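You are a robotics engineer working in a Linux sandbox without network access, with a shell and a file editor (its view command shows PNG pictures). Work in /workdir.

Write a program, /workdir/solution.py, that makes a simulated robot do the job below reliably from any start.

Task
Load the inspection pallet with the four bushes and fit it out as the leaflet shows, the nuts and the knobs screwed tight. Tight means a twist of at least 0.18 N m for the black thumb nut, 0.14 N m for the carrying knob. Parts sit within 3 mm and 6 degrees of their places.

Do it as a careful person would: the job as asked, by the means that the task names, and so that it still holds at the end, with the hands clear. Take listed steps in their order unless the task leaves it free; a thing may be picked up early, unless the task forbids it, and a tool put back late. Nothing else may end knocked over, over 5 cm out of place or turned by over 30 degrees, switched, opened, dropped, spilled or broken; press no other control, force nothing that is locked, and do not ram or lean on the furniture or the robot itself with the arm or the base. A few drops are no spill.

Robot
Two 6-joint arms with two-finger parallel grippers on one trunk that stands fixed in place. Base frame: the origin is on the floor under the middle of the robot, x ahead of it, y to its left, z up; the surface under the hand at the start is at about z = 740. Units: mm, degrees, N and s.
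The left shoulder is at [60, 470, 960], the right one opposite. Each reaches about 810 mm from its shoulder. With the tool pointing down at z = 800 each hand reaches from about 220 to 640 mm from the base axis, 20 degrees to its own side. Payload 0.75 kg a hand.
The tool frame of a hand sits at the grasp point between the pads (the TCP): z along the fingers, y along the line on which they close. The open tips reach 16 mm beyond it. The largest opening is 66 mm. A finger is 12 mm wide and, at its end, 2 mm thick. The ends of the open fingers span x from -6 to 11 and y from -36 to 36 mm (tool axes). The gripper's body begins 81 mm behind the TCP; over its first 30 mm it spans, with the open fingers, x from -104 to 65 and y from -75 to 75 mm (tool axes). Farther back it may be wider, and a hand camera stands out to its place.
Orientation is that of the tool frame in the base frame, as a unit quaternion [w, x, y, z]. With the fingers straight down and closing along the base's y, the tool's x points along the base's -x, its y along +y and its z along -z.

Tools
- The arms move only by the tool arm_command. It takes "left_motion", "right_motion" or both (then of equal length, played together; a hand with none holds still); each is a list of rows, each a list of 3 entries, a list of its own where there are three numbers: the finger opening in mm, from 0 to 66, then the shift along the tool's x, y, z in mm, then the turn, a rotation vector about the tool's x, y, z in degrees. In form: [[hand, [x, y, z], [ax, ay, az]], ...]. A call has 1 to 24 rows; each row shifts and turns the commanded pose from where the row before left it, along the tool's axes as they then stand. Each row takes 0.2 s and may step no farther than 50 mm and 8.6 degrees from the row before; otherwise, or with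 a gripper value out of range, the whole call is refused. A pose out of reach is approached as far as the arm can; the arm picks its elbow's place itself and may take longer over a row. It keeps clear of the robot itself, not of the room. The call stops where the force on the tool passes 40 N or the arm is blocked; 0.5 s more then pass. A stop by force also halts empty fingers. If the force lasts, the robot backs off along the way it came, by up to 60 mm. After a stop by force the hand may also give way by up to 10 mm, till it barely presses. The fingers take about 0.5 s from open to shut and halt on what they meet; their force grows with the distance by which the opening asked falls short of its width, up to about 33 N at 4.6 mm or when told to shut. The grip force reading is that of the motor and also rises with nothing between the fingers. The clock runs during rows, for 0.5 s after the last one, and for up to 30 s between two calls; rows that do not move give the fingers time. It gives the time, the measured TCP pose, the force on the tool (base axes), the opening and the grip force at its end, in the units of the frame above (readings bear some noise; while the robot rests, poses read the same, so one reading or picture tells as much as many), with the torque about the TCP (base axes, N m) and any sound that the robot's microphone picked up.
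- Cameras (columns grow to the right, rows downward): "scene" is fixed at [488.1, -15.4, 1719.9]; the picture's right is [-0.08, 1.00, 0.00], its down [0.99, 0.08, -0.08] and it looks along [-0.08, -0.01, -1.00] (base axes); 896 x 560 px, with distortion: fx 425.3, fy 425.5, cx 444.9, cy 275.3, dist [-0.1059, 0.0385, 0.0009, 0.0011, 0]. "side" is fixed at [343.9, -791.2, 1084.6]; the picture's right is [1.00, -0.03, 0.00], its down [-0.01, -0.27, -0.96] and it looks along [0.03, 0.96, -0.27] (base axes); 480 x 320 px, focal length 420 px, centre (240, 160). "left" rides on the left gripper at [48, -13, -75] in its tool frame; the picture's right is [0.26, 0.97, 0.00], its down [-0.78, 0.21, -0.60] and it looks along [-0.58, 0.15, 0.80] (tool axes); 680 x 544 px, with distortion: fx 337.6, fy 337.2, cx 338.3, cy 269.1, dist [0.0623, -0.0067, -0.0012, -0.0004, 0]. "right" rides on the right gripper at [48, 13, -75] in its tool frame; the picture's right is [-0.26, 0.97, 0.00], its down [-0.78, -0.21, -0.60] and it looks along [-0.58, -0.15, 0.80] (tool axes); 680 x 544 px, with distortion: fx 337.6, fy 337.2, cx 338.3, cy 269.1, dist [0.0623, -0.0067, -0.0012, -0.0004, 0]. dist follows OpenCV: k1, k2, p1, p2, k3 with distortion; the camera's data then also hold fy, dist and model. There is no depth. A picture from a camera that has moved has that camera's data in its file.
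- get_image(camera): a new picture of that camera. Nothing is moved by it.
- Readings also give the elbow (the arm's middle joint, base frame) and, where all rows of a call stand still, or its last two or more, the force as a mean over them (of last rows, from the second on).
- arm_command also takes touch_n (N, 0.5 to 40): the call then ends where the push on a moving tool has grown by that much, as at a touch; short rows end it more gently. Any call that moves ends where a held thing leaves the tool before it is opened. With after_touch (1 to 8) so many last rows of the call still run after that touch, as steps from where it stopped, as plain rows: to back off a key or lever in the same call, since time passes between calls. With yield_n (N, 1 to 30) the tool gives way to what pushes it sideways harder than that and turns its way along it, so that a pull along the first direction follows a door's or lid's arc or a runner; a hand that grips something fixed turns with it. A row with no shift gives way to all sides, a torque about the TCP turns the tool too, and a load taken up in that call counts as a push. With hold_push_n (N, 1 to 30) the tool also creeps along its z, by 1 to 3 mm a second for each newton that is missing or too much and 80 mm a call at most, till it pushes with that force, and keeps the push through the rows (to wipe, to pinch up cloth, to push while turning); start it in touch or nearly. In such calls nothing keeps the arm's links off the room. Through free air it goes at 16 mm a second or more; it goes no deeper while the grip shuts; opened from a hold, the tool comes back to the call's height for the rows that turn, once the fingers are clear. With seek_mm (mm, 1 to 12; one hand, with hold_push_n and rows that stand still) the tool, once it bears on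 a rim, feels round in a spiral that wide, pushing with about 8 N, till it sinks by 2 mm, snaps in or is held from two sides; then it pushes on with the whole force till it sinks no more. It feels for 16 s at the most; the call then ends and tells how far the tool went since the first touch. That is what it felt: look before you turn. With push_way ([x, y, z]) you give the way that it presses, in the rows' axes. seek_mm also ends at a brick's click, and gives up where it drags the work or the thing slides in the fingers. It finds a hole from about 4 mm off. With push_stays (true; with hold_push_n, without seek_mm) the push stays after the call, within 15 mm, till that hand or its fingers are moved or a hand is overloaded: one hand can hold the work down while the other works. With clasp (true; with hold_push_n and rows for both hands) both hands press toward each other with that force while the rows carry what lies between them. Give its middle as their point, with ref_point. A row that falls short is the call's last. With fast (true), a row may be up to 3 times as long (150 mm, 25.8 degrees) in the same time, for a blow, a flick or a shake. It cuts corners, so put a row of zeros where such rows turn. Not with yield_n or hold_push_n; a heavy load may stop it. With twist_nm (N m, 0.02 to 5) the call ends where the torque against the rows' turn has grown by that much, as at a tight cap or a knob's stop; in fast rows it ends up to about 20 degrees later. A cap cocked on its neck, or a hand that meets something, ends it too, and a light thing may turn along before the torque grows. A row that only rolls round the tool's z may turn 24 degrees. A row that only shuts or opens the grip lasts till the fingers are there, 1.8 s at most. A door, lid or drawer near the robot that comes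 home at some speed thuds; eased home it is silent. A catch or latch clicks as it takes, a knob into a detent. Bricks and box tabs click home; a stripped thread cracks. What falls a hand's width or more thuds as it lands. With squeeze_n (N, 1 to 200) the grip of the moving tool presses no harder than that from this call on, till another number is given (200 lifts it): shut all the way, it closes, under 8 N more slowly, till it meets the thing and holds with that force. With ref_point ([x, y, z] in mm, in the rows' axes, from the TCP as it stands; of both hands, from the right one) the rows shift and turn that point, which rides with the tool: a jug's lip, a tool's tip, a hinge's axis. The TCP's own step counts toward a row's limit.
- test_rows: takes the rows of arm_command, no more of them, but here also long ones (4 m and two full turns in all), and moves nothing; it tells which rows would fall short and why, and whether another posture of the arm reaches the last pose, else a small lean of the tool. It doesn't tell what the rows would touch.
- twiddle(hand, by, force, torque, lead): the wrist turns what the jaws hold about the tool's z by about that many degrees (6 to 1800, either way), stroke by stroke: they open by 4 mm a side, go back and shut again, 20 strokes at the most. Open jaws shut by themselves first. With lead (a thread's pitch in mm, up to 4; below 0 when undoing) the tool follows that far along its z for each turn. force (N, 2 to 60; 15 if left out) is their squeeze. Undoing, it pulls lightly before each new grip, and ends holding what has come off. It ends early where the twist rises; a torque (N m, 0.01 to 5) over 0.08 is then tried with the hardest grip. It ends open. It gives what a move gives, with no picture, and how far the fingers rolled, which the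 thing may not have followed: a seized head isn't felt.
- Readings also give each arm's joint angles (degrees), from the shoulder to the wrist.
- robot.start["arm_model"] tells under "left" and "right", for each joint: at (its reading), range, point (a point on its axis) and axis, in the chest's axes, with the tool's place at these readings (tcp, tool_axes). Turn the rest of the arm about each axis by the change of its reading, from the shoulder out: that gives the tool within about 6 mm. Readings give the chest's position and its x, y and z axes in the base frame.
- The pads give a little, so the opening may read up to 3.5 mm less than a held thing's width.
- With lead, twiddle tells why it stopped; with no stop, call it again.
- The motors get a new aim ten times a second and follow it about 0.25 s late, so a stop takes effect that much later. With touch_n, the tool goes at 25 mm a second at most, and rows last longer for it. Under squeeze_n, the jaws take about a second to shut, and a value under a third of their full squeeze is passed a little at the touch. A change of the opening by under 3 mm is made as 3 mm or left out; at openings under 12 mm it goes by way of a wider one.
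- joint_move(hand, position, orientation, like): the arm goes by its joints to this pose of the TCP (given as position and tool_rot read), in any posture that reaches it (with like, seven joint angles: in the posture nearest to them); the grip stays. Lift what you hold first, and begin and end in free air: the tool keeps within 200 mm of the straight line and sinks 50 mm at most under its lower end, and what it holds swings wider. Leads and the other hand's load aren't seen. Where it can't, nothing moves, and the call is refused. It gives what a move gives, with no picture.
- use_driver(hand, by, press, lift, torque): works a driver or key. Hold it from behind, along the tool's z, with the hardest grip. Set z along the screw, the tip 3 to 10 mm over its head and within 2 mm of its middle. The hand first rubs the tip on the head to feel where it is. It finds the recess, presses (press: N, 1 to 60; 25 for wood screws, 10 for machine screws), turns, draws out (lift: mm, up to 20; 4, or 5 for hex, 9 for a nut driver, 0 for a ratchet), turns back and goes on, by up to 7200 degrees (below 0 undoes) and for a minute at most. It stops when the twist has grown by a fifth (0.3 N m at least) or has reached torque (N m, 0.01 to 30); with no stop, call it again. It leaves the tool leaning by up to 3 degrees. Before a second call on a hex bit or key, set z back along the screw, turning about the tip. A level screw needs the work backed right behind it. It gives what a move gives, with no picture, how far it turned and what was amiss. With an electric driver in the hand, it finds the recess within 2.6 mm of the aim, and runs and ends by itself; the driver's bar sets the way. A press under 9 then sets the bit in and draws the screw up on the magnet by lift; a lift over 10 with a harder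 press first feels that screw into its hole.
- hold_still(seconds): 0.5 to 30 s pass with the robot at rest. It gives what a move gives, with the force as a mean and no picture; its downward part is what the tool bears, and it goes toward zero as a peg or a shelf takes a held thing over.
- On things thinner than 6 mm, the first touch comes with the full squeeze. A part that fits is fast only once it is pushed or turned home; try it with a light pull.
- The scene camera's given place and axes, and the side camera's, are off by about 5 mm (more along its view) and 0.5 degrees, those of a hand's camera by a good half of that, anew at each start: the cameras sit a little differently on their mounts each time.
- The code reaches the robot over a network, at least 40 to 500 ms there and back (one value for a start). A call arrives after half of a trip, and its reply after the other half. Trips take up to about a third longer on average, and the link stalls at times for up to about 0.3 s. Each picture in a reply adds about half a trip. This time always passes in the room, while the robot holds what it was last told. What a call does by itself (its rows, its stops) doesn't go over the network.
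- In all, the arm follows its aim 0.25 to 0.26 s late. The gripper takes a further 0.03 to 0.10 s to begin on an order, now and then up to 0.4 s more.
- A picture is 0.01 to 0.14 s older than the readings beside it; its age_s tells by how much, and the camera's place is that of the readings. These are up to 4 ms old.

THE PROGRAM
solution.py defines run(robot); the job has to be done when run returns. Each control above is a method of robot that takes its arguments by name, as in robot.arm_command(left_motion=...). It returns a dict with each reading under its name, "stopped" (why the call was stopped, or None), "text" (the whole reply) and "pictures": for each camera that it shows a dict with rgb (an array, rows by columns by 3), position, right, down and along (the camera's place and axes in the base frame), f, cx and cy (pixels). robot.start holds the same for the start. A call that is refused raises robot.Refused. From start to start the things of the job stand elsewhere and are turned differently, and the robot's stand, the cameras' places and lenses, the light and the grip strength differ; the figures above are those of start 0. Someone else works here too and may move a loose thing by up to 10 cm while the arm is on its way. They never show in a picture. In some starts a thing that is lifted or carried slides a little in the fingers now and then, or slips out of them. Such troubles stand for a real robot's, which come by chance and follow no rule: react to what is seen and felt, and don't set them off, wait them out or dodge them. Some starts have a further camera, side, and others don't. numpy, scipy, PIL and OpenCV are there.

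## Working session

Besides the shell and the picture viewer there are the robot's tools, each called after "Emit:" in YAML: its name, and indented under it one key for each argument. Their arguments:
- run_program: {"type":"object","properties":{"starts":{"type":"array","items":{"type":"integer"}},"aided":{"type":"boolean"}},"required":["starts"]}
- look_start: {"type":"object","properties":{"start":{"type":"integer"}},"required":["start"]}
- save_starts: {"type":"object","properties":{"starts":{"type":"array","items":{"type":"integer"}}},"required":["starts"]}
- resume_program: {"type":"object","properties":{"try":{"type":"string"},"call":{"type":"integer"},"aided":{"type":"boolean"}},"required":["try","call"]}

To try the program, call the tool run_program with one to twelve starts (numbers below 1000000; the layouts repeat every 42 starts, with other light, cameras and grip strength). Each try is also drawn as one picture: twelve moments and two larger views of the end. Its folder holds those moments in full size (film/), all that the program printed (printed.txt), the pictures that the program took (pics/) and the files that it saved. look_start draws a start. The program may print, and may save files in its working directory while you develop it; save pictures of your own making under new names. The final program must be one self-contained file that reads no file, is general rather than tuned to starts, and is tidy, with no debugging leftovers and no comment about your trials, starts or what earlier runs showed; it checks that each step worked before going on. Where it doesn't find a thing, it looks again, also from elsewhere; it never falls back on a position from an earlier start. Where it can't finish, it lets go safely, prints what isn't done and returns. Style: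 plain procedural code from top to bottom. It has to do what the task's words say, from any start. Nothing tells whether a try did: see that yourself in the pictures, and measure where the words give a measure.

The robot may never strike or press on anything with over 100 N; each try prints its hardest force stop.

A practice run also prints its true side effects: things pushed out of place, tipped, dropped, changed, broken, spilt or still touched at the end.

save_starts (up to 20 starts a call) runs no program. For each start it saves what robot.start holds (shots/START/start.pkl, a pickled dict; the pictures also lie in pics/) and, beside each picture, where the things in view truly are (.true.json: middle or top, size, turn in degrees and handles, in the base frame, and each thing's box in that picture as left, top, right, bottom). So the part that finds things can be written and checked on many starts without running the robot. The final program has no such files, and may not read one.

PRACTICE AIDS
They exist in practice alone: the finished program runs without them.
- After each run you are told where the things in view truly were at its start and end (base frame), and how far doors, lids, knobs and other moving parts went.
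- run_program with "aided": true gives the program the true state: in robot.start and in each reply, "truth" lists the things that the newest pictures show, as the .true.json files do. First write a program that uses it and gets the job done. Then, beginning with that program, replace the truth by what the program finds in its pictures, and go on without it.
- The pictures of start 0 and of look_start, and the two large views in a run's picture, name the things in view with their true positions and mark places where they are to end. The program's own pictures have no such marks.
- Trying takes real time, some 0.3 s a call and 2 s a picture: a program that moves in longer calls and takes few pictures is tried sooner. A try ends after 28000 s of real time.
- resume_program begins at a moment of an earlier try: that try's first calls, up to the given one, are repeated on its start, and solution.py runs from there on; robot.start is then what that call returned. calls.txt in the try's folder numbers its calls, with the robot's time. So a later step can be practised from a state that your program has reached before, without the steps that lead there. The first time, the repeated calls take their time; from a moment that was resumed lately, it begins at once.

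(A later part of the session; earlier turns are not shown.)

Emit:
run_program:
  starts: [2,37,35,6,13,14,1,17]
  aided: true

```text
start 2: the program ran to its end; ended at 890 s after 577 calls; force stops 0; side effects: none; picture: runs/021_start2/film.png
truly, at the start (base frame, mm): inspection pallet middle [452.0, -228.0, 777.0], turned -88.0 degrees; blue mandrel middle [358.0, -396.0, 764.0], turned 90.0 degrees; turned bush middle [313.0, -208.0, 751.0], turned -64.0 degrees; blue mandrel middle [358.0, -450.0, 764.0], turned 90.0 degrees; turned bush middle [314.0, -119.0, 751.0], turned -17.0 degrees; blue mandrel middle [412.0, -396.0, 764.0], turned 90.0 degrees; turned bush middle [503.0, -64.0, 751.0], turned 93.0 degrees; blue mandrel middle [412.0, -450.0, 764.0], turned 90.0 degrees; turned bush middle [470.0, 22.0, 751.0], turned -118.0 degrees; datum ball middle [466.0, -396.0, 771.0], turned 90.0 degrees; datum ball middle [466.0, -450.0, 771.0], turned 90.0 degrees; datum ball middle [520.0, -396.0, 771.0], turned 90.0 degrees; bridge clamp middle [309.0, 30.0, 745.0], turned 60.0 degrees; bridge clamp middle [353.0, -41.0, 745.0], turned -139.0 degrees; black thumb nut middle [417.0, -56.0, 747.0], turned -21.0 degrees; carrying knob middle [372.0, -536.0, 760.0], turned -126.0 degrees
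truly, at the end (base frame, mm): inspection pallet middle [438.0, -228.0, 777.0], turned -82.0 degrees; blue mandrel middle [397.0, -191.0, 765.0], turned 102.0 degrees; turned bush middle [410.0, -274.0, 780.0], turned -72.0 degrees; blue mandrel middle [468.0, -181.0, 765.0], turned 122.0 degrees; turned bush middle [396.0, -191.0, 780.0], turned -26.0 degrees; blue mandrel middle [409.0, -274.0, 765.0], turned 104.0 degrees; turned bush middle [479.0, -264.0, 780.0], turned 83.0 degrees; blue mandrel middle [480.0, -264.0, 765.0], turned 115.0 degrees; turned bush middle [467.0, -181.0, 780.0], turned -137.0 degrees; datum ball middle [466.0, -396.0, 771.0], turned 90.0 degrees; datum ball middle [466.0, -450.0, 771.0], turned 90.0 degrees; datum ball middle [520.0, -396.0, 771.0], turned 90.0 degrees; bridge clamp middle [444.0, -269.0, 796.0], turned 98.0 degrees; bridge clamp middle [433.0, -187.0, 796.0], turned -81.0 degrees; black thumb nut middle [432.0, -186.0, 813.0], turned 141.0 degrees; carrying knob middle [392.0, -509.0, 752.0], turned -167.0 degrees
the right arm was stopped: stopped in row 5 (right hand): the held thing left the tool; the commanded pose is now the measured one
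the right arm was stopped: stopped in row 8 (right hand): the held thing left the tool; the commanded pose is now the measured one
the right arm was stopped: stopped in row 3 (right hand): the held thing left the tool; the commanded pose is now the measured one
the fingers did not close on the knob
the knob is not where it was
the knob is not where it was

start 37: the program ran to its end; ended at 1319 s after 745 calls; force stops 0; side effects: none; picture: runs/021_start37/film.png
truly, at the start (base frame, mm): inspection pallet middle [594.0, -117.0, 777.0], turned -97.0 degrees; blue mandrel middle [460.0, -304.0, 764.0], turned 98.0 degrees; turned bush middle [391.0, -232.0, 751.0], turned -117.0 degrees; blue mandrel middle [468.0, -358.0, 764.0], turned 98.0 degrees; turned bush middle [467.0, 136.0, 751.0], turned 21.0 degrees; blue mandrel middle [514.0, -297.0, 764.0], turned 98.0 degrees; turned bush middle [463.0, -28.0, 751.0], turned -2.0 degrees; blue mandrel middle [521.0, -350.0, 764.0], turned 98.0 degrees; turned bush middle [578.0, 109.0, 751.0], turned 110.0 degrees; datum ball middle [567.0, -290.0, 771.0], turned 98.0 degrees; datum ball middle [575.0, -343.0, 771.0], turned 98.0 degrees; datum ball middle [621.0, -282.0, 771.0], turned 98.0 degrees; bridge clamp middle [502.0, 65.0, 745.0], turned 162.0 degrees; bridge clamp middle [368.0, -110.0, 745.0], turned 123.0 degrees; black thumb nut middle [394.0, 46.0, 747.0], turned -61.0 degrees; carrying knob middle [389.0, -412.0, 760.0], turned -125.0 degrees
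truly, at the end (base frame, mm): inspection pallet middle [574.0, -125.0, 777.0], turned -101.0 degrees; blue mandrel middle [531.0, -159.0, 765.0], turned 104.0 degrees; turned bush middle [532.0, -159.0, 780.0], turned -124.0 degrees; blue mandrel middle [618.0, -91.0, 765.0], turned -178.0 degrees; turned bush middle [618.0, -91.0, 780.0], turned -33.0 degrees; blue mandrel middle [548.0, -77.0, 765.0], turned 160.0 degrees; turned bush middle [602.0, -173.0, 780.0], turned -33.0 degrees; blue mandrel middle [602.0, -173.0, 765.0], turned 29.0 degrees; turned bush middle [548.0, -78.0, 780.0], turned 79.0 degrees; datum ball middle [567.0, -290.0, 771.0], turned 98.0 degrees; datum ball middle [575.0, -343.0, 771.0], turned 98.0 degrees; datum ball middle [621.0, -282.0, 771.0], turned 98.0 degrees; bridge clamp middle [583.0, -84.0, 796.0], turned 79.0 degrees; bridge clamp middle [567.0, -166.0, 796.0], turned 79.0 degrees; black thumb nut middle [582.0, -84.0, 813.0], turned -25.0 degrees; carrying knob middle [555.0, -224.0, 781.0], turned -83.0 degrees
the right arm was stopped: stopped in row 5 (right hand): the held thing left the tool; the commanded pose is now the measured one
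the fingers did not close on the nut
the knob is not where it was
the knob is not where it was
the knob is not where it was
the knob is not where it was

start 35: the program ran to its end; ended at 1813 s after 985 calls; force stops 0; side effects: none; picture: runs/021_start35/film.png
truly, at the start (base frame, mm): inspection pallet middle [459.0, -215.0, 777.0], turned -90.0 degrees; blue mandrel middle [344.0, -411.0, 764.0], turned 89.0 degrees; turned bush middle [371.0, -18.0, 751.0], turned -64.0 degrees; blue mandrel middle [343.0, -465.0, 764.0], turned 89.0 degrees; turned bush middle [484.0, 14.0, 751.0], turned 64.0 degrees; blue mandrel middle [398.0, -412.0, 764.0], turned 89.0 degrees; turned bush middle [472.0, -59.0, 751.0], turned 7.0 degrees; blue mandrel middle [397.0, -466.0, 764.0], turned 89.0 degrees; turned bush middle [279.0, -38.0, 751.0], turned 4.0 degrees; datum ball middle [452.0, -413.0, 771.0], turned 89.0 degrees; datum ball middle [451.0, -467.0, 771.0], turned 89.0 degrees; datum ball middle [505.0, -414.0, 771.0], turned 89.0 degrees; bridge clamp middle [316.0, -118.0, 745.0], turned 68.0 degrees; bridge clamp middle [558.0, -49.0, 745.0], turned 173.0 degrees; black thumb nut middle [349.0, -323.0, 747.0], turned -102.0 degrees; carrying knob middle [351.0, -273.0, 760.0], turned -92.0 degrees
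truly, at the end (base frame, mm): inspection pallet middle [450.0, -225.0, 777.0], turned -88.0 degrees; blue mandrel middle [413.0, -183.0, 765.0], turned 95.0 degrees; turned bush middle [416.0, -268.0, 780.0], turned -88.0 degrees; blue mandrel middle [416.0, -268.0, 765.0], turned 100.0 degrees; turned bush middle [483.0, -181.0, 780.0], turned 23.0 degrees; blue mandrel middle [484.0, -181.0, 765.0], turned 117.0 degrees; turned bush middle [488.0, -266.0, 780.0], turned -21.0 degrees; blue mandrel middle [488.0, -266.0, 765.0], turned 114.0 degrees; turned bush middle [413.0, -183.0, 780.0], turned -18.0 degrees; datum ball middle [402.0, -326.0, 772.0], turned 103.0 degrees; datum ball middle [499.0, -123.0, 772.0], turned 124.0 degrees; datum ball middle [395.0, -126.0, 772.0], turned 116.0 degrees; bridge clamp middle [452.0, -266.0, 796.0], turned 90.0 degrees; bridge clamp middle [449.0, -182.0, 796.0], turned -87.0 degrees; black thumb nut middle [452.0, -267.0, 811.0], turned -175.0 degrees; carrying knob middle [447.0, -124.0, 781.0], turned -52.0 degrees
the right arm was stopped: stopped in row 16 (right hand): the held thing left the tool; the commanded pose is now the measured one
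no loose knob is seen

start 6: the program ran to its end; ended at 2704 s after 1411 calls; force stops 0; side effects: none; picture: runs/021_start6/film.png
truly, at the start (base frame, mm): inspection pallet middle [538.0, -84.0, 777.0], turned -92.0 degrees; blue mandrel middle [393.0, -272.0, 764.0], turned 97.0 degrees; turned bush middle [415.0, 72.0, 751.0], turned 133.0 degrees; blue mandrel middle [400.0, -326.0, 764.0], turned 97.0 degrees; turned bush middle [333.0, 146.0, 751.0], turned 168.0 degrees; blue mandrel middle [447.0, -265.0, 764.0], turned 97.0 degrees; turned bush middle [507.0, 97.0, 751.0], turned 74.0 degrees; blue mandrel middle [454.0, -319.0, 764.0], turned 97.0 degrees; turned bush middle [580.0, 179.0, 751.0], turned -68.0 degrees; datum ball middle [500.0, -258.0, 771.0], turned 97.0 degrees; datum ball middle [507.0, -312.0, 771.0], turned 97.0 degrees; datum ball middle [554.0, -251.0, 771.0], turned 97.0 degrees; bridge clamp middle [595.0, 107.0, 745.0], turned 27.0 degrees; bridge clamp middle [311.0, -118.0, 745.0], turned -2.0 degrees; black thumb nut middle [391.0, -413.0, 747.0], turned 174.0 degrees; carrying knob middle [314.0, -222.0, 760.0], turned -51.0 degrees
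truly, at the end (base frame, mm): inspection pallet middle [465.0, -58.0, 777.0], turned -68.0 degrees; blue mandrel middle [483.0, -7.0, 765.0], turned -169.0 degrees; turned bush middle [447.0, -110.0, 780.0], turned 150.0 degrees; blue mandrel middle [447.0, -110.0, 766.0], turned 117.0 degrees; turned bush middle [513.0, -84.0, 780.0], turned 141.0 degrees; blue mandrel middle [513.0, -84.0, 765.0], turned 48.0 degrees; turned bush middle [482.0, -7.0, 780.0], turned 59.0 degrees; blue mandrel middle [417.0, -33.0, 765.0], turned -156.0 degrees; turned bush middle [417.0, -32.0, 780.0], turned -24.0 degrees; datum ball middle [380.0, 16.0, 772.0], turned 130.0 degrees; datum ball middle [454.0, -170.0, 772.0], turned 115.0 degrees; datum ball middle [476.0, 54.0, 772.0], turned 165.0 degrees; bridge clamp middle [449.0, -20.0, 796.0], turned 114.0 degrees; bridge clamp middle [480.0, -97.0, 796.0], turned -67.0 degrees; black thumb nut middle [449.0, -19.0, 808.0], turned 106.0 degrees; carrying knob middle [502.0, -152.0, 781.0], turned -22.0 degrees
the mandrel is not seen in the fingers
the mandrel is not seen in the fingers
the nut is not seen in the fingers
the right arm was stopped: stopped in row 7 (right hand): the held thing left the tool; the commanded pose is now the measured one
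the knob does not go in

start 13: the program ran to its end; ended at 2113 s after 1069 calls; force stops 0; side effects: none; picture: runs/021_start13/film.png
truly, at the start (base frame, mm): inspection pallet middle [496.0, -84.0, 777.0], turned -86.0 degrees; blue mandrel middle [381.0, -252.0, 764.0], turned 85.0 degrees; turned bush middle [532.0, 136.0, 751.0], turned -83.0 degrees; blue mandrel middle [376.0, -305.0, 764.0], turned 85.0 degrees; turned bush middle [324.0, -31.0, 751.0], turned 164.0 degrees; blue mandrel middle [435.0, -256.0, 764.0], turned 85.0 degrees; turned bush middle [320.0, 92.0, 751.0], turned -39.0 degrees; blue mandrel middle [430.0, -310.0, 764.0], turned 85.0 degrees; turned bush middle [394.0, 111.0, 751.0], turned 82.0 degrees; datum ball middle [488.0, -260.0, 771.0], turned 85.0 degrees; datum ball middle [484.0, -314.0, 771.0], turned 85.0 degrees; datum ball middle [542.0, -264.0, 771.0], turned 85.0 degrees; bridge clamp middle [462.0, 87.0, 745.0], turned 40.0 degrees; bridge clamp middle [275.0, -174.0, 745.0], turned -129.0 degrees; black thumb nut middle [414.0, -423.0, 747.0], turned -119.0 degrees; carrying knob middle [291.0, -98.0, 760.0], turned 162.0 degrees
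truly, at the end (base frame, mm): inspection pallet middle [446.0, -103.0, 777.0], turned -65.0 degrees; blue mandrel middle [396.0, -80.0, 765.0], turned 102.0 degrees; turned bush middle [397.0, -80.0, 780.0], turned -78.0 degrees; blue mandrel middle [432.0, -157.0, 766.0], turned 100.0 degrees; turned bush middle [432.0, -156.0, 780.0], turned 168.0 degrees; blue mandrel middle [496.0, -126.0, 765.0], turned 95.0 degrees; turned bush middle [495.0, -126.0, 780.0], turned -56.0 degrees; blue mandrel middle [461.0, -50.0, 765.0], turned 26.0 degrees; turned bush middle [461.0, -51.0, 780.0], turned 66.0 degrees; datum ball middle [488.0, -264.0, 771.0], turned 87.0 degrees; datum ball middle [485.0, -318.0, 771.0], turned 87.0 degrees; datum ball middle [541.0, -267.0, 771.0], turned 87.0 degrees; bridge clamp middle [428.0, -66.0, 796.0], turned 117.0 degrees; bridge clamp middle [464.0, -140.0, 796.0], turned -64.0 degrees; black thumb nut middle [464.0, -141.0, 808.0], turned -100.0 degrees; carrying knob middle [489.0, -195.0, 781.0], turned -176.0 degrees
the knob is not where it was
the right arm was stopped: stopped in row 21 (right hand): the held thing left the tool; the commanded pose is now the measured one
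the ball is not where it was
the ball is not where it was
the ball is not where it was
the ball is not where it was

start 14: the program ran to its end; ended at 3233 s after 1874 calls; force stops 0; side effects: none; picture: runs/021_start14/film.png
truly, at the start (base frame, mm): inspection pallet middle [462.0, 78.0, 777.0], turned -84.0 degrees; blue mandrel middle [358.0, -96.0, 764.0], turned 90.0 degrees; turned bush middle [320.0, 315.0, 751.0], turned -111.0 degrees; blue mandrel middle [358.0, -150.0, 764.0], turned 90.0 degrees; turned bush middle [484.0, 315.0, 751.0], turned -94.0 degrees; blue mandrel middle [412.0, -96.0, 764.0], turned 90.0 degrees; turned bush middle [455.0, 247.0, 751.0], turned 16.0 degrees; blue mandrel middle [412.0, -150.0, 764.0], turned 90.0 degrees; turned bush middle [561.0, 298.0, 751.0], turned 179.0 degrees; datum ball middle [466.0, -96.0, 771.0], turned 90.0 degrees; datum ball middle [466.0, -150.0, 771.0], turned 90.0 degrees; datum ball middle [520.0, -96.0, 771.0], turned 90.0 degrees; bridge clamp middle [303.0, -68.0, 745.0], turned 4.0 degrees; bridge clamp middle [301.0, 222.0, 745.0], turned -60.0 degrees; black thumb nut middle [277.0, 90.0, 747.0], turned -112.0 degrees; carrying knob middle [358.0, -222.0, 760.0], turned 50.0 degrees
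truly, at the end (base frame, mm): inspection pallet middle [445.0, 66.0, 777.0], turned -90.0 degrees; blue mandrel middle [409.0, 108.0, 765.0], turned 151.0 degrees; turned bush middle [480.0, 25.0, 780.0], turned 150.0 degrees; blue mandrel middle [481.0, 24.0, 765.0], turned 155.0 degrees; turned bush middle [480.0, 108.0, 780.0], turned -118.0 degrees; blue mandrel middle [481.0, 108.0, 765.0], turned 137.0 degrees; turned bush middle [409.0, 107.0, 780.0], turned 15.0 degrees; blue mandrel middle [409.0, 24.0, 765.0], turned 134.0 degrees; turned bush middle [410.0, 24.0, 780.0], turned 153.0 degrees; datum ball middle [496.0, 166.0, 772.0], turned 59.0 degrees; datum ball middle [200.0, 80.0, 53.0], turned -87.0 degrees; datum ball middle [392.0, -34.0, 772.0], turned 106.0 degrees; bridge clamp middle [445.0, 24.0, 796.0], turned 90.0 degrees; bridge clamp middle [445.0, 108.0, 796.0], turned -91.0 degrees; black thumb nut middle [445.0, 108.0, 813.0], turned 114.0 degrees; carrying knob middle [444.0, -35.0, 781.0], turned 87.0 degrees
the left arm was stopped: stopped in row 7 (left hand): the held thing left the tool; the commanded pose is now the measured one
the right arm was stopped: stopped in row 20 (right hand): the held thing left the tool; the commanded pose is now the measured one
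the left arm was stopped: stopped in row 12 (left hand): the held thing left the tool; the commanded pose is now the measured one
no loose knob is seen
the ball is not where it was
no loose ball is seen

start 1: the program ran to its end; ended at 10578 s after 7977 calls; force stops 0; side effects: ip ball2 is still touched; picture: runs/021_start1/film.png
truly, at the start (base frame, mm): inspection pallet middle [480.0, -9.0, 777.0], turned -84.0 degrees; blue mandrel middle [376.0, -206.0, 764.0], turned 91.0 degrees; turned bush middle [379.0, 162.0, 751.0], turned 10.0 degrees; blue mandrel middle [377.0, -260.0, 764.0], turned 91.0 degrees; turned bush middle [377.0, 238.0, 751.0], turned -129.0 degrees; blue mandrel middle [430.0, -205.0, 764.0], turned 91.0 degrees; turned bush middle [453.0, 167.0, 751.0], turned 145.0 degrees; blue mandrel middle [431.0, -259.0, 764.0], turned 91.0 degrees; turned bush middle [545.0, 165.0, 751.0], turned 71.0 degrees; datum ball middle [484.0, -205.0, 771.0], turned 91.0 degrees; datum ball middle [485.0, -259.0, 771.0], turned 91.0 degrees; datum ball middle [538.0, -204.0, 771.0], turned 91.0 degrees; bridge clamp middle [293.0, -200.0, 745.0], turned 130.0 degrees; bridge clamp middle [351.0, -16.0, 745.0], turned 82.0 degrees; black thumb nut middle [302.0, -98.0, 747.0], turned 159.0 degrees; carrying knob middle [259.0, 61.0, 760.0], turned 66.0 degrees
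truly, at the end (base frame, mm): inspection pallet middle [449.0, 2.0, 777.0], turned -85.0 degrees; blue mandrel middle [482.0, 47.0, 765.0], turned 157.0 degrees; turned bush middle [487.0, -37.0, 780.0], turned -52.0 degrees; blue mandrel middle [417.0, -43.0, 765.0], turned 84.0 degrees; turned bush middle [418.0, -42.0, 780.0], turned -66.0 degrees; blue mandrel middle [488.0, -37.0, 766.0], turned 116.0 degrees; turned bush middle [411.0, 41.0, 780.0], turned 141.0 degrees; blue mandrel middle [411.0, 41.0, 765.0], turned 171.0 degrees; turned bush middle [483.0, 47.0, 780.0], turned 78.0 degrees; datum ball middle [484.0, -205.0, 771.0], turned 90.0 degrees; datum ball middle [406.0, -102.0, 772.0], turned 107.0 degrees; datum ball middle [285.0, -652.0, 965.0], turned -157.0 degrees; bridge clamp middle [453.0, -39.0, 796.0], turned -85.0 degrees; bridge clamp middle [445.0, 43.0, 796.0], turned 94.0 degrees; black thumb nut middle [446.0, 44.0, 808.0], turned 139.0 degrees; carrying knob middle [441.0, 103.0, 781.0], turned 100.0 degrees
the mandrel is not seen in the fingers
the right arm was stopped: stopped in row 1 (right hand): the held thing left the tool; the commanded pose is now the measured one
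the ball does not go in
the ball does not go in
the ball does not go in
the ball does not go in

start 17: the program ran to its end; ended at 794 s after 464 calls; force stops 0; side effects: none; picture: runs/021_start17/film.png
truly, at the start (base frame, mm): inspection pallet middle [468.0, -31.0, 777.0], turned -86.0 degrees; blue mandrel middle [355.0, -223.0, 764.0], turned 98.0 degrees; turned bush middle [347.0, 154.0, 751.0], turned 153.0 degrees; blue mandrel middle [363.0, -276.0, 764.0], turned 98.0 degrees; turned bush middle [504.0, 211.0, 751.0], turned 151.0 degrees; blue mandrel middle [408.0, -215.0, 764.0], turned 98.0 degrees; turned bush middle [489.0, 136.0, 751.0], turned -163.0 degrees; blue mandrel middle [416.0, -268.0, 764.0], turned 98.0 degrees; turned bush middle [640.0, 229.0, 751.0], turned -65.0 degrees; datum ball middle [462.0, -207.0, 771.0], turned 98.0 degrees; datum ball middle [470.0, -260.0, 771.0], turned 98.0 degrees; datum ball middle [515.0, -199.0, 771.0], turned 98.0 degrees; bridge clamp middle [326.0, 235.0, 745.0], turned -110.0 degrees; bridge clamp middle [324.0, -15.0, 745.0], turned -53.0 degrees; black thumb nut middle [417.0, 181.0, 747.0], turned -106.0 degrees; carrying knob middle [345.0, -135.0, 760.0], turned 98.0 degrees
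truly, at the end (base frame, mm): inspection pallet middle [468.0, -31.0, 777.0], turned -86.0 degrees; blue mandrel middle [501.0, 14.0, 765.0], turned 166.0 degrees; turned bush middle [508.0, -69.0, 780.0], turned 102.0 degrees; blue mandrel middle [436.0, -75.0, 765.0], turned 81.0 degrees; turned bush middle [430.0, 8.0, 780.0], turned 166.0 degrees; blue mandrel middle [508.0, -69.0, 765.0], turned 82.0 degrees; turned bush middle [501.0, 14.0, 780.0], turned -172.0 degrees; blue mandrel middle [430.0, 8.0, 765.0], turned 70.0 degrees; turned bush middle [436.0, -75.0, 780.0], turned -78.0 degrees; datum ball middle [462.0, -207.0, 771.0], turned 98.0 degrees; datum ball middle [470.0, -260.0, 771.0], turned 98.0 degrees; datum ball middle [515.0, -199.0, 771.0], turned 98.0 degrees; bridge clamp middle [466.0, 11.0, 796.0], turned 94.0 degrees; bridge clamp middle [472.0, -72.0, 796.0], turned -85.0 degrees; black thumb nut middle [417.0, 181.0, 747.0], turned -106.0 degrees; carrying knob middle [345.0, -135.0, 760.0], turned 98.0 degrees
the pallet is not where it was
the bush is not where it was
the pallet is not where it was
the pallet is not where it was
the pallet is not where it was
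the right arm was stopped: stopped in row 11 (right hand): the held thing left the tool; the commanded pose is now the measured one
```

```bash
cd /workdir; ls; ls runs | tail -20; wc -l src/*
```

```text
build.py
dev
pics
runs
shots
solution.py
src
start0
v
015_start2
016_start2
017_start2
018_start44
018_start86
019_start2
020_start13
020_start14
020_start25
020_start35
020_start44
020_start6
021_start1
021_start13
021_start14
021_start17
021_start2
021_start35
021_start37
021_start6
   78 src/00_head.py
   90 src/10_geometry.py
  245 src/20_edges.py
  134 src/30_bench.py
  165 src/40_motion.py
  155 src/50_tracking.py
  126 src/60_planning.py
  192 src/70_handling.py
   61 src/80_run.py
 1246 total
```

```bash
cd /workdir; cat src/00_head.py src/10_geometry.py src/40_motion.py
```

```text
"""Load the inspection pallet: mandrels, bushes, clamps, nuts, knobs and datum balls."""
from itertools import product

import cv2
import numpy as np
from numpy.linalg import inv, norm
from scipy.optimize import linear_sum_assignment
from scipy.spatial.transform import Rotation

# The robot (mm, degrees).
HANDS = ("left", "right")
SHOULDER = {"left": np.array([60.0, 470.0, 960.0]), "right": np.array([60.0, -470.0, 960.0])}
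LINK, ELBOW, WRIST = 300.0, 59.55, 199.7
LEAST_JOINTS = np.array([-175, -100, 20, -175, -100, -175])
# Each joint: how far it trails its command for friction, how far it droops, how quickly it takes up its lead against
# friction, by what part of a row it lags behind the quickest joint, and its stiffness in N m a degree.
FRICTION = np.array([0.25, 0.9, 0.3, 0.22, 0.25, 0.15])
DROOP = np.array([0, 0.8, 0, 0, 0, 0])
EAGERNESS = np.array([6, 6, 2, 3, 2, 3])
LAG = np.array([0.3, 0, 0.03, 0.06, 0.47, 0.2])
STIFFNESS = np.radians([43, 265, 227, 78, 37, 10.4])
# The finger tips, and the point between them that is set on a part's axis, in the tool frame.
TIP_Z, PINCH = 15.5, np.array([3.0, 0, 12])
# Sections through a finger: z, least x, greatest x, inner and outer y beyond half the opening.
FINGER = np.array([(TIP_Z, -1.9, 8, 0, 2), (-30, -18.3, 17.2, 4.6, 22), (-45, -27, 26, 6, 30), (-66, -22, 22, 8, 40)])

# The pallet, in its own frame: x along it, z = 0 on its top.
TABLE, DECK = 740.0, 761.0
MANDREL_HOLES = [(-42, 36), (42, 36), (-42, -36), (42, -36)]
BALL_HOLES = [(-100, 52), (-100, -52), (100, -52)]
LONG_STUDS = [(-42, 0), (42, 0)]
SHORT_STUDS = [(-100, 0), (100, 0)]
STUDS = [(x, y, 52) for x, y in LONG_STUDS] + [(x, y, 10) for x, y in SHORT_STUDS]
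PALLET, RACK = (236, 140), (200, 92)
TRANSIT = 885.0
LEANS = range(0, 56, 4)

# The parts in the leaflet's order. level: height of the seat over the pallet; entry: how far over its seat a part meets
# its hole or stud; foot, top: heights on the part; grips: height, heading on the part, width and how unwelcome it is.
PARTS = {
    "mandrel": {"seats": MANDREL_HOLES, "level": 0, "entry": 12, "foot": -12, "top": 21, "grips": [(5.3, 0, 28, 0)]},
    "bush": {"seats": MANDREL_HOLES, "level": 8, "entry": 13, "foot": 0, "top": 22, "grips": [(14, 0, 44, 0)]},
    "clamp": {"seats": LONG_STUDS, "level": 30, "entry": 22, "foot": 0, "top": 10,
              "grips": [(5.5, 0, 18, 0), (5.5, 90, 50, 9)]},
    "nut": {"seats": LONG_STUDS, "level": 40, "entry": 12, "foot": 0, "top": 14, "grips": [(8.5, 0, 26, 0)]},
    "knob": {"seats": SHORT_STUDS, "level": 0, "entry": 10, "foot": 0, "top": 40, "grips": [(32, 0, 28, 0)]},
    "ball": {"seats": BALL_HOLES, "level": 0, "entry": 12, "foot": -12, "top": 34,
             "grips": [(7, 0, 14, 0), (22.7, 0, 13, 25)]},
}
# Threaded parts: how far over the seat the thread takes, and the twist that makes them tight (N m).
THREADS = {"nut": {"start": 6.0, "tight": 0.18}, "knob": {"start": 7.5, "tight": 0.14}}
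PITCH = 1.0

# Colour channels in which an edge is sought, as weights of red, green and blue.
LIGHT = np.array([1, 1, 1]) / 3
BLUE, RED, YELLOW = np.array([-1, 0, 1]), np.array([1, -1, 0]), np.array([0.5, 0.5, -1])

# Round parts as (radius, height) from their seat upwards.
SPHERE = [(7 * np.sin(a), 27 - 7 * np.cos(a)) for a in np.radians(np.arange(24, 181, 12))]
PROFILE = {
    "mandrel": [(4, -12), (5, -11), (5, -0.01), (14, 0), (14, 8), (9.75, 8.01), (9.75, 17), (7.3, 21.3)],
    "ball": [(3, -12), (4, -11), (4, -0.01), (7, 0), (7, 12), (2.5, 17), (2.5, 20.4)] + SPHERE,
    "bush": [(22, 0), (22, 22)],
    "nut": [(7, 0), (7, 3.99), (13, 4), (13, 14)],
    "knob": [(8, 0), (8, 24), (14, 26), (14, 37), (11, 40)],
}
BALL_R, BALL_Z = 7.0, 27.0
BORE = {"clamp": 3.75, "bush": 10.2, "nut": 3.4}

# A part from above: colour, least and greatest area, width, height of the middle of what shows.
LOOKS = {
    "mandrel": ("blue", 300, 1200, 29, 10),
    "bush": ("white", 1000, 2400, 44, 21),
    "clamp": ("red", 350, 1500, 20, 8),
    "nut": ("dark", 300, 1000, 26, 10),
    "knob": ("yellow", 350, 1400, 31, 30),
    "ball": ("white", 70, 400, 13, 26),
}


# ---------------------------------------------------------------- geometry

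def turn(vector):
    """Rotation matrix of a rotation vector in degrees."""
    return cv2.Rodrigues(np.radians(np.asarray(vector, float)))[0]


def turn_of(matrix):
    """Rotation vector, in degrees, of a rotation matrix."""
    return Rotation.from_matrix(matrix).as_rotvec(degrees=True)


def frame(position=(0, 0, 0), axes=np.eye(3)):
    pose = np.eye(4)
    pose[:3, :3], pose[:3, 3] = axes, position
    return pose


def upright(x, y, z, yaw=0.0):
    return frame((x, y, z), turn((0, 0, yaw)))


def carry(pose, points):
    return np.asarray(points, float) @ pose[:3, :3].T + pose[:3, 3]


def shifted(pose, by):
    return frame(by) @ pose


def raised(pose, by):
    return shifted(pose, (0, 0, by))


def twist(change, pivot):
    """The motion that turns about the pivot by change[3:] and shifts by change[:3]."""
    axes = turn(change[3:])
    return frame(pivot - axes @ pivot + change[:3], axes)


def twist_of(motion, pivot):
    return np.r_[carry(motion, pivot) - pivot, turn_of(motion[:3, :3])]


def heading(vector):
    return np.degrees(np.arctan2(vector[1], vector[0]))


def wrapped(angle, period=360.0):
    return (angle + period / 2) % period - period / 2


def tilt_of(pose):
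    return np.degrees(np.arccos(np.clip(pose[2, 2], -1, 1)))


def ring(count):
    angle = (np.arange(count) + 0.5) * 2 * np.pi / count
    return np.stack([np.cos(angle), np.sin(angle), 0 * angle], 1)


def tool_axes(yaw, lean):
    """Fingers down, leaning away from the camera's side towards the heading yaw."""
    return turn((0, 0, yaw)) @ turn((0, 180 - lean, 0))


def wrist_of(hand, pose):
    return pose[:3, 3] - WRIST * pose[:3, 2] - SHOULDER[hand]


def joints_of(hand, pose):
    wrist = wrist_of(hand, pose)
    upper, kink = np.hypot(LINK, ELBOW), np.arctan2(ELBOW, LINK)
    bend = np.arccos(np.clip((wrist @ wrist - upper ** 2 - LINK ** 2) / (2 * upper * LINK), -1, 0.995))
    lift = np.arctan2(norm(wrist[:2]), wrist[2]) - np.arctan2(LINK * np.sin(bend), upper + LINK * np.cos(bend))
    q = np.r_[heading(wrist), np.degrees([lift - kink, bend + kink])]
    m = (turn((0, 0, q[0])) @ turn((0, q[1] + q[2], 0))).T @ pose[:3, :3]
    return np.r_[q, np.degrees([np.arctan2(m[1, 2], m[0, 2]), np.arccos(np.clip(m[2, 2], -1, 1)),
                                np.arctan2(m[2, 1], -m[2, 0])])]


def pose_of(hand, q):
    axes = turn((0, 0, q[0])) @ turn((0, q[1], 0))
    position = SHOULDER[hand] + axes @ (ELBOW, 0, LINK)
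    axes = axes @ turn((0, q[2], 0))
    position = position + axes[:, 2] * LINK
    axes = axes @ turn((0, 0, q[3])) @ turn((0, q[4], 0))
    return frame(position + axes[:, 2] * WRIST, axes @ turn((0, 0, q[5])))


# ---------------------------------------------------------------- moving the arms

class Trouble(Exception):
    """A step did not work."""


def reading(arm, name):
    return np.array(arm["reply"][arm["name"] + "_" + name], float)


def read_pose(arm):
    return frame(reading(arm, "position"), Rotation.from_quat(np.roll(reading(arm, "tool_rot"), -1)).as_matrix())


def take_reply(arm, reply):
    """Keep the readings; the joint angles are refined by the finer reading of the tool's position."""
    arm["reply"] = reply
    joints = np.delete(reading(arm, "joint angles"), 2)
    if arm["name"] == "left":
        joints *= (-1, 1, 1, -1, 1, -1)
    position = pose_of(arm["name"], joints)[:3, 3]
    slopes = np.stack([(pose_of(arm["name"], joints + 0.01 * e)[:3, 3] - position) / 0.01 for e in np.eye(6)], 1)
    arm["joints"] = joints + np.linalg.pinv(slopes) @ (reading(arm, "position") - position)


def true_pose(arm, joints=None):
    """Where the tool is, once the errors that the pictures have shown are added to the readings."""
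    joints = arm["joints"] if joints is None else joints
    return shifted(pose_of(arm["name"], joints + arm["errors"][:6]), arm["errors"][6:])


def joints_for(arm, pose):
    return joints_of(arm["name"], shifted(pose, -arm["errors"][6:])) - arm["errors"][:6]


def joint_slopes(arm, joints, pivot):
    """The tool's twist about the pivot for a degree of each joint."""
    back = inv(true_pose(arm, joints))
    return np.stack([twist_of(true_pose(arm, joints + 0.01 * e) @ back, pivot) / 0.01 for e in np.eye(6)], 1)


def working_point(arm):
    """The foot of the held part, or else the point between the finger tips."""
    return carry(true_pose(arm), arm["point"])


def miss_of(arm, goal):
    return carry(goal, arm["point"]) - working_point(arm)


def play(arm, aims):
    """Command the arm through these joint angles."""
    rows, poses = [], [arm["aim"]]
    for joints in aims:
        begin = poses[-1]
        whole = twist_of(inv(begin) @ pose_of(arm["name"], joints), np.zeros(3))
        count = int(max(norm(whole[:3]) / 45, norm(whole[3:]) / 8.4)) + 1
        for k in range(count):
            poses.append(begin @ twist(whole * (k + 1) / count, np.zeros(3)))
            step = twist_of(inv(poses[-2]) @ poses[-1], np.zeros(3)).round(5)
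            rows.append([arm["opening"], step[:3].tolist(), step[3:].tolist()])
    for first in range(0, len(rows), 24):
        take_reply(arm, arm["robot"].arm_command(**{arm["name"] + "_motion": rows[first:first + 24]}))
        arm["aim"] = poses[min(first + 24, len(rows))]
        if arm["reply"]["stopped"]:
            arm["aim"] = read_pose(arm)
            raise Trouble(f"the {arm['name']} arm was stopped: {arm['reply']['stopped']}")


def set_grip(arm, opening):
    arm["opening"] = float(min(opening, 66))
    play(arm, [joints_of(arm["name"], arm["aim"])] * 2)


def line_to(arm, goal, step):
    """Joint angles along the straight way to the goal."""
    begin = true_pose(arm)
    whole = twist_of(goal @ inv(begin), begin[:3, 3])
    count = int(max(norm(whole[:3]), 4 * norm(whole[3:])) / step) + 1
    return [joints_for(arm, twist(whole * (k + 1) / count, begin[:3, 3]) @ begin) for k in range(count)]


def aims_for(arm, path):
    """The commands that take the arm through these joint angles, each joint led against its friction and its lag."""
    steps = np.diff(np.vstack([arm["joints"], path, path[-1]]), axis=0)
    lead, aims = np.zeros(6), []
    for joints, step, next_step in zip(path, steps, steps[1:]):
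        lead = np.clip(lead + EAGERNESS * step, -arm["friction"], arm["friction"])
        aims.append(joints + lead + LAG * next_step - arm["droop"])
    return aims


def follow(arm, path, learn=0.35, push=0.0):
    """Go through the joint angles and take the lead off at the end.

    In free air, where the arm ends shows its droop and friction; in touch, it can be made to push down (N).
    """
    path = np.maximum(path, LEAST_JOINTS)
    aims, rest = aims_for(arm, path), path[-1] - arm["droop"]
    levers = np.degrees(joint_slopes(arm, arm["joints"], working_point(arm))[2]) / 1000
    play(arm, np.array(aims + [aims[-1], rest]) - push * levers / STIFFNESS)
    excess = learn * np.clip(arm["joints"] - path[-1], -1, 1)
    arm["droop"] += excess
    arm["friction"] = np.clip(arm["friction"] - excess * (aims[-1] - rest) / arm["friction"], 0.05, 2)


def steer(arm, goal, step=5.0):
    """Go straight to the goal through free air."""
    follow(arm, line_to(arm, goal, step))


def fine_joints(arm, shift):
    """Joint angles that shift the working point a little without the shoulder, which sticks too hard for that."""
    slopes = joint_slopes(arm, arm["joints"], working_point(arm)) * (1, 0, 1, 1, 1, 1)
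    slopes[3:] *= 0.2
    return arm["joints"] + np.linalg.pinv(slopes)[:, :3] @ shift


def settle(arm, goal, across, height=2.0):
    """Shift the working point through free air until it is this close to where the goal puts it."""
    for _ in range(8):
        miss = miss_of(arm, goal)
        if norm(miss[:2]) < across and abs(miss[2]) < height:
            break
        if norm(miss) > 9:
            steer(arm, goal)
        else:
            follow(arm, [fine_joints(arm, miss)])
        across, height = 1.1 * across, 1.1 * height


def rise(arm, height):
    """Lift the tool to this height, drawing it in where the arm would be stretched straight."""
    pose = true_pose(arm)
    if pose[2, 3] < height - 8:
        steer(arm, raised(pose, height - pose[2, 3]), 15)


def travel(arm, goal, height=TRANSIT, learn=0.35):
    """Up, across and down to the goal. The wrist goes straight and its joints turn evenly."""
    rise(arm, height)
    name, begin = arm["name"], arm["joints"]
    end = np.maximum(joints_for(arm, raised(goal, max(height - goal[2, 3], 0))), LEAST_JOINTS)
    ends = [pose_of(name, begin), pose_of(name, end)]
    count = int(max(norm(ends[1][:3, 3] - ends[0][:3, 3]) / 25, norm(end - begin) / 7)) + 2
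    path = []
    for share in np.sin(np.linspace(0, np.pi / 2, count + 1)[1:]) ** 2:
        wrist = (1 - share) * wrist_of(name, ends[0]) + share * wrist_of(name, ends[1])
        joints = begin + share * (end - begin)
        for _ in range(3):
            joints[:3] = joints_of(name, frame(SHOULDER[name] + wrist + (0, 0, WRIST)))[:3]
            wrist[2] += (1 - share) * ends[0][2, 3] + share * ends[1][2, 3] - pose_of(name, joints)[2, 3]
        path.append(joints)
    path += [joints_for(arm, raised(goal, above))
             for above in np.arange(0, max(height - goal[2, 3], 0) ** 0.67, 2.5)[::-1] ** 1.5]
    follow(arm, path, learn)


def park(arm):
    side = np.sign(SHOULDER[arm["name"]][1])
    goal = frame(SHOULDER[arm["name"]] + (200, 180 * side, 10), tool_axes(42 * side, 0))
    if norm(goal[:3, 3] - true_pose(arm)[:3, 3]) > 40:
        travel(arm, goal, TRANSIT + 20, 0)
```

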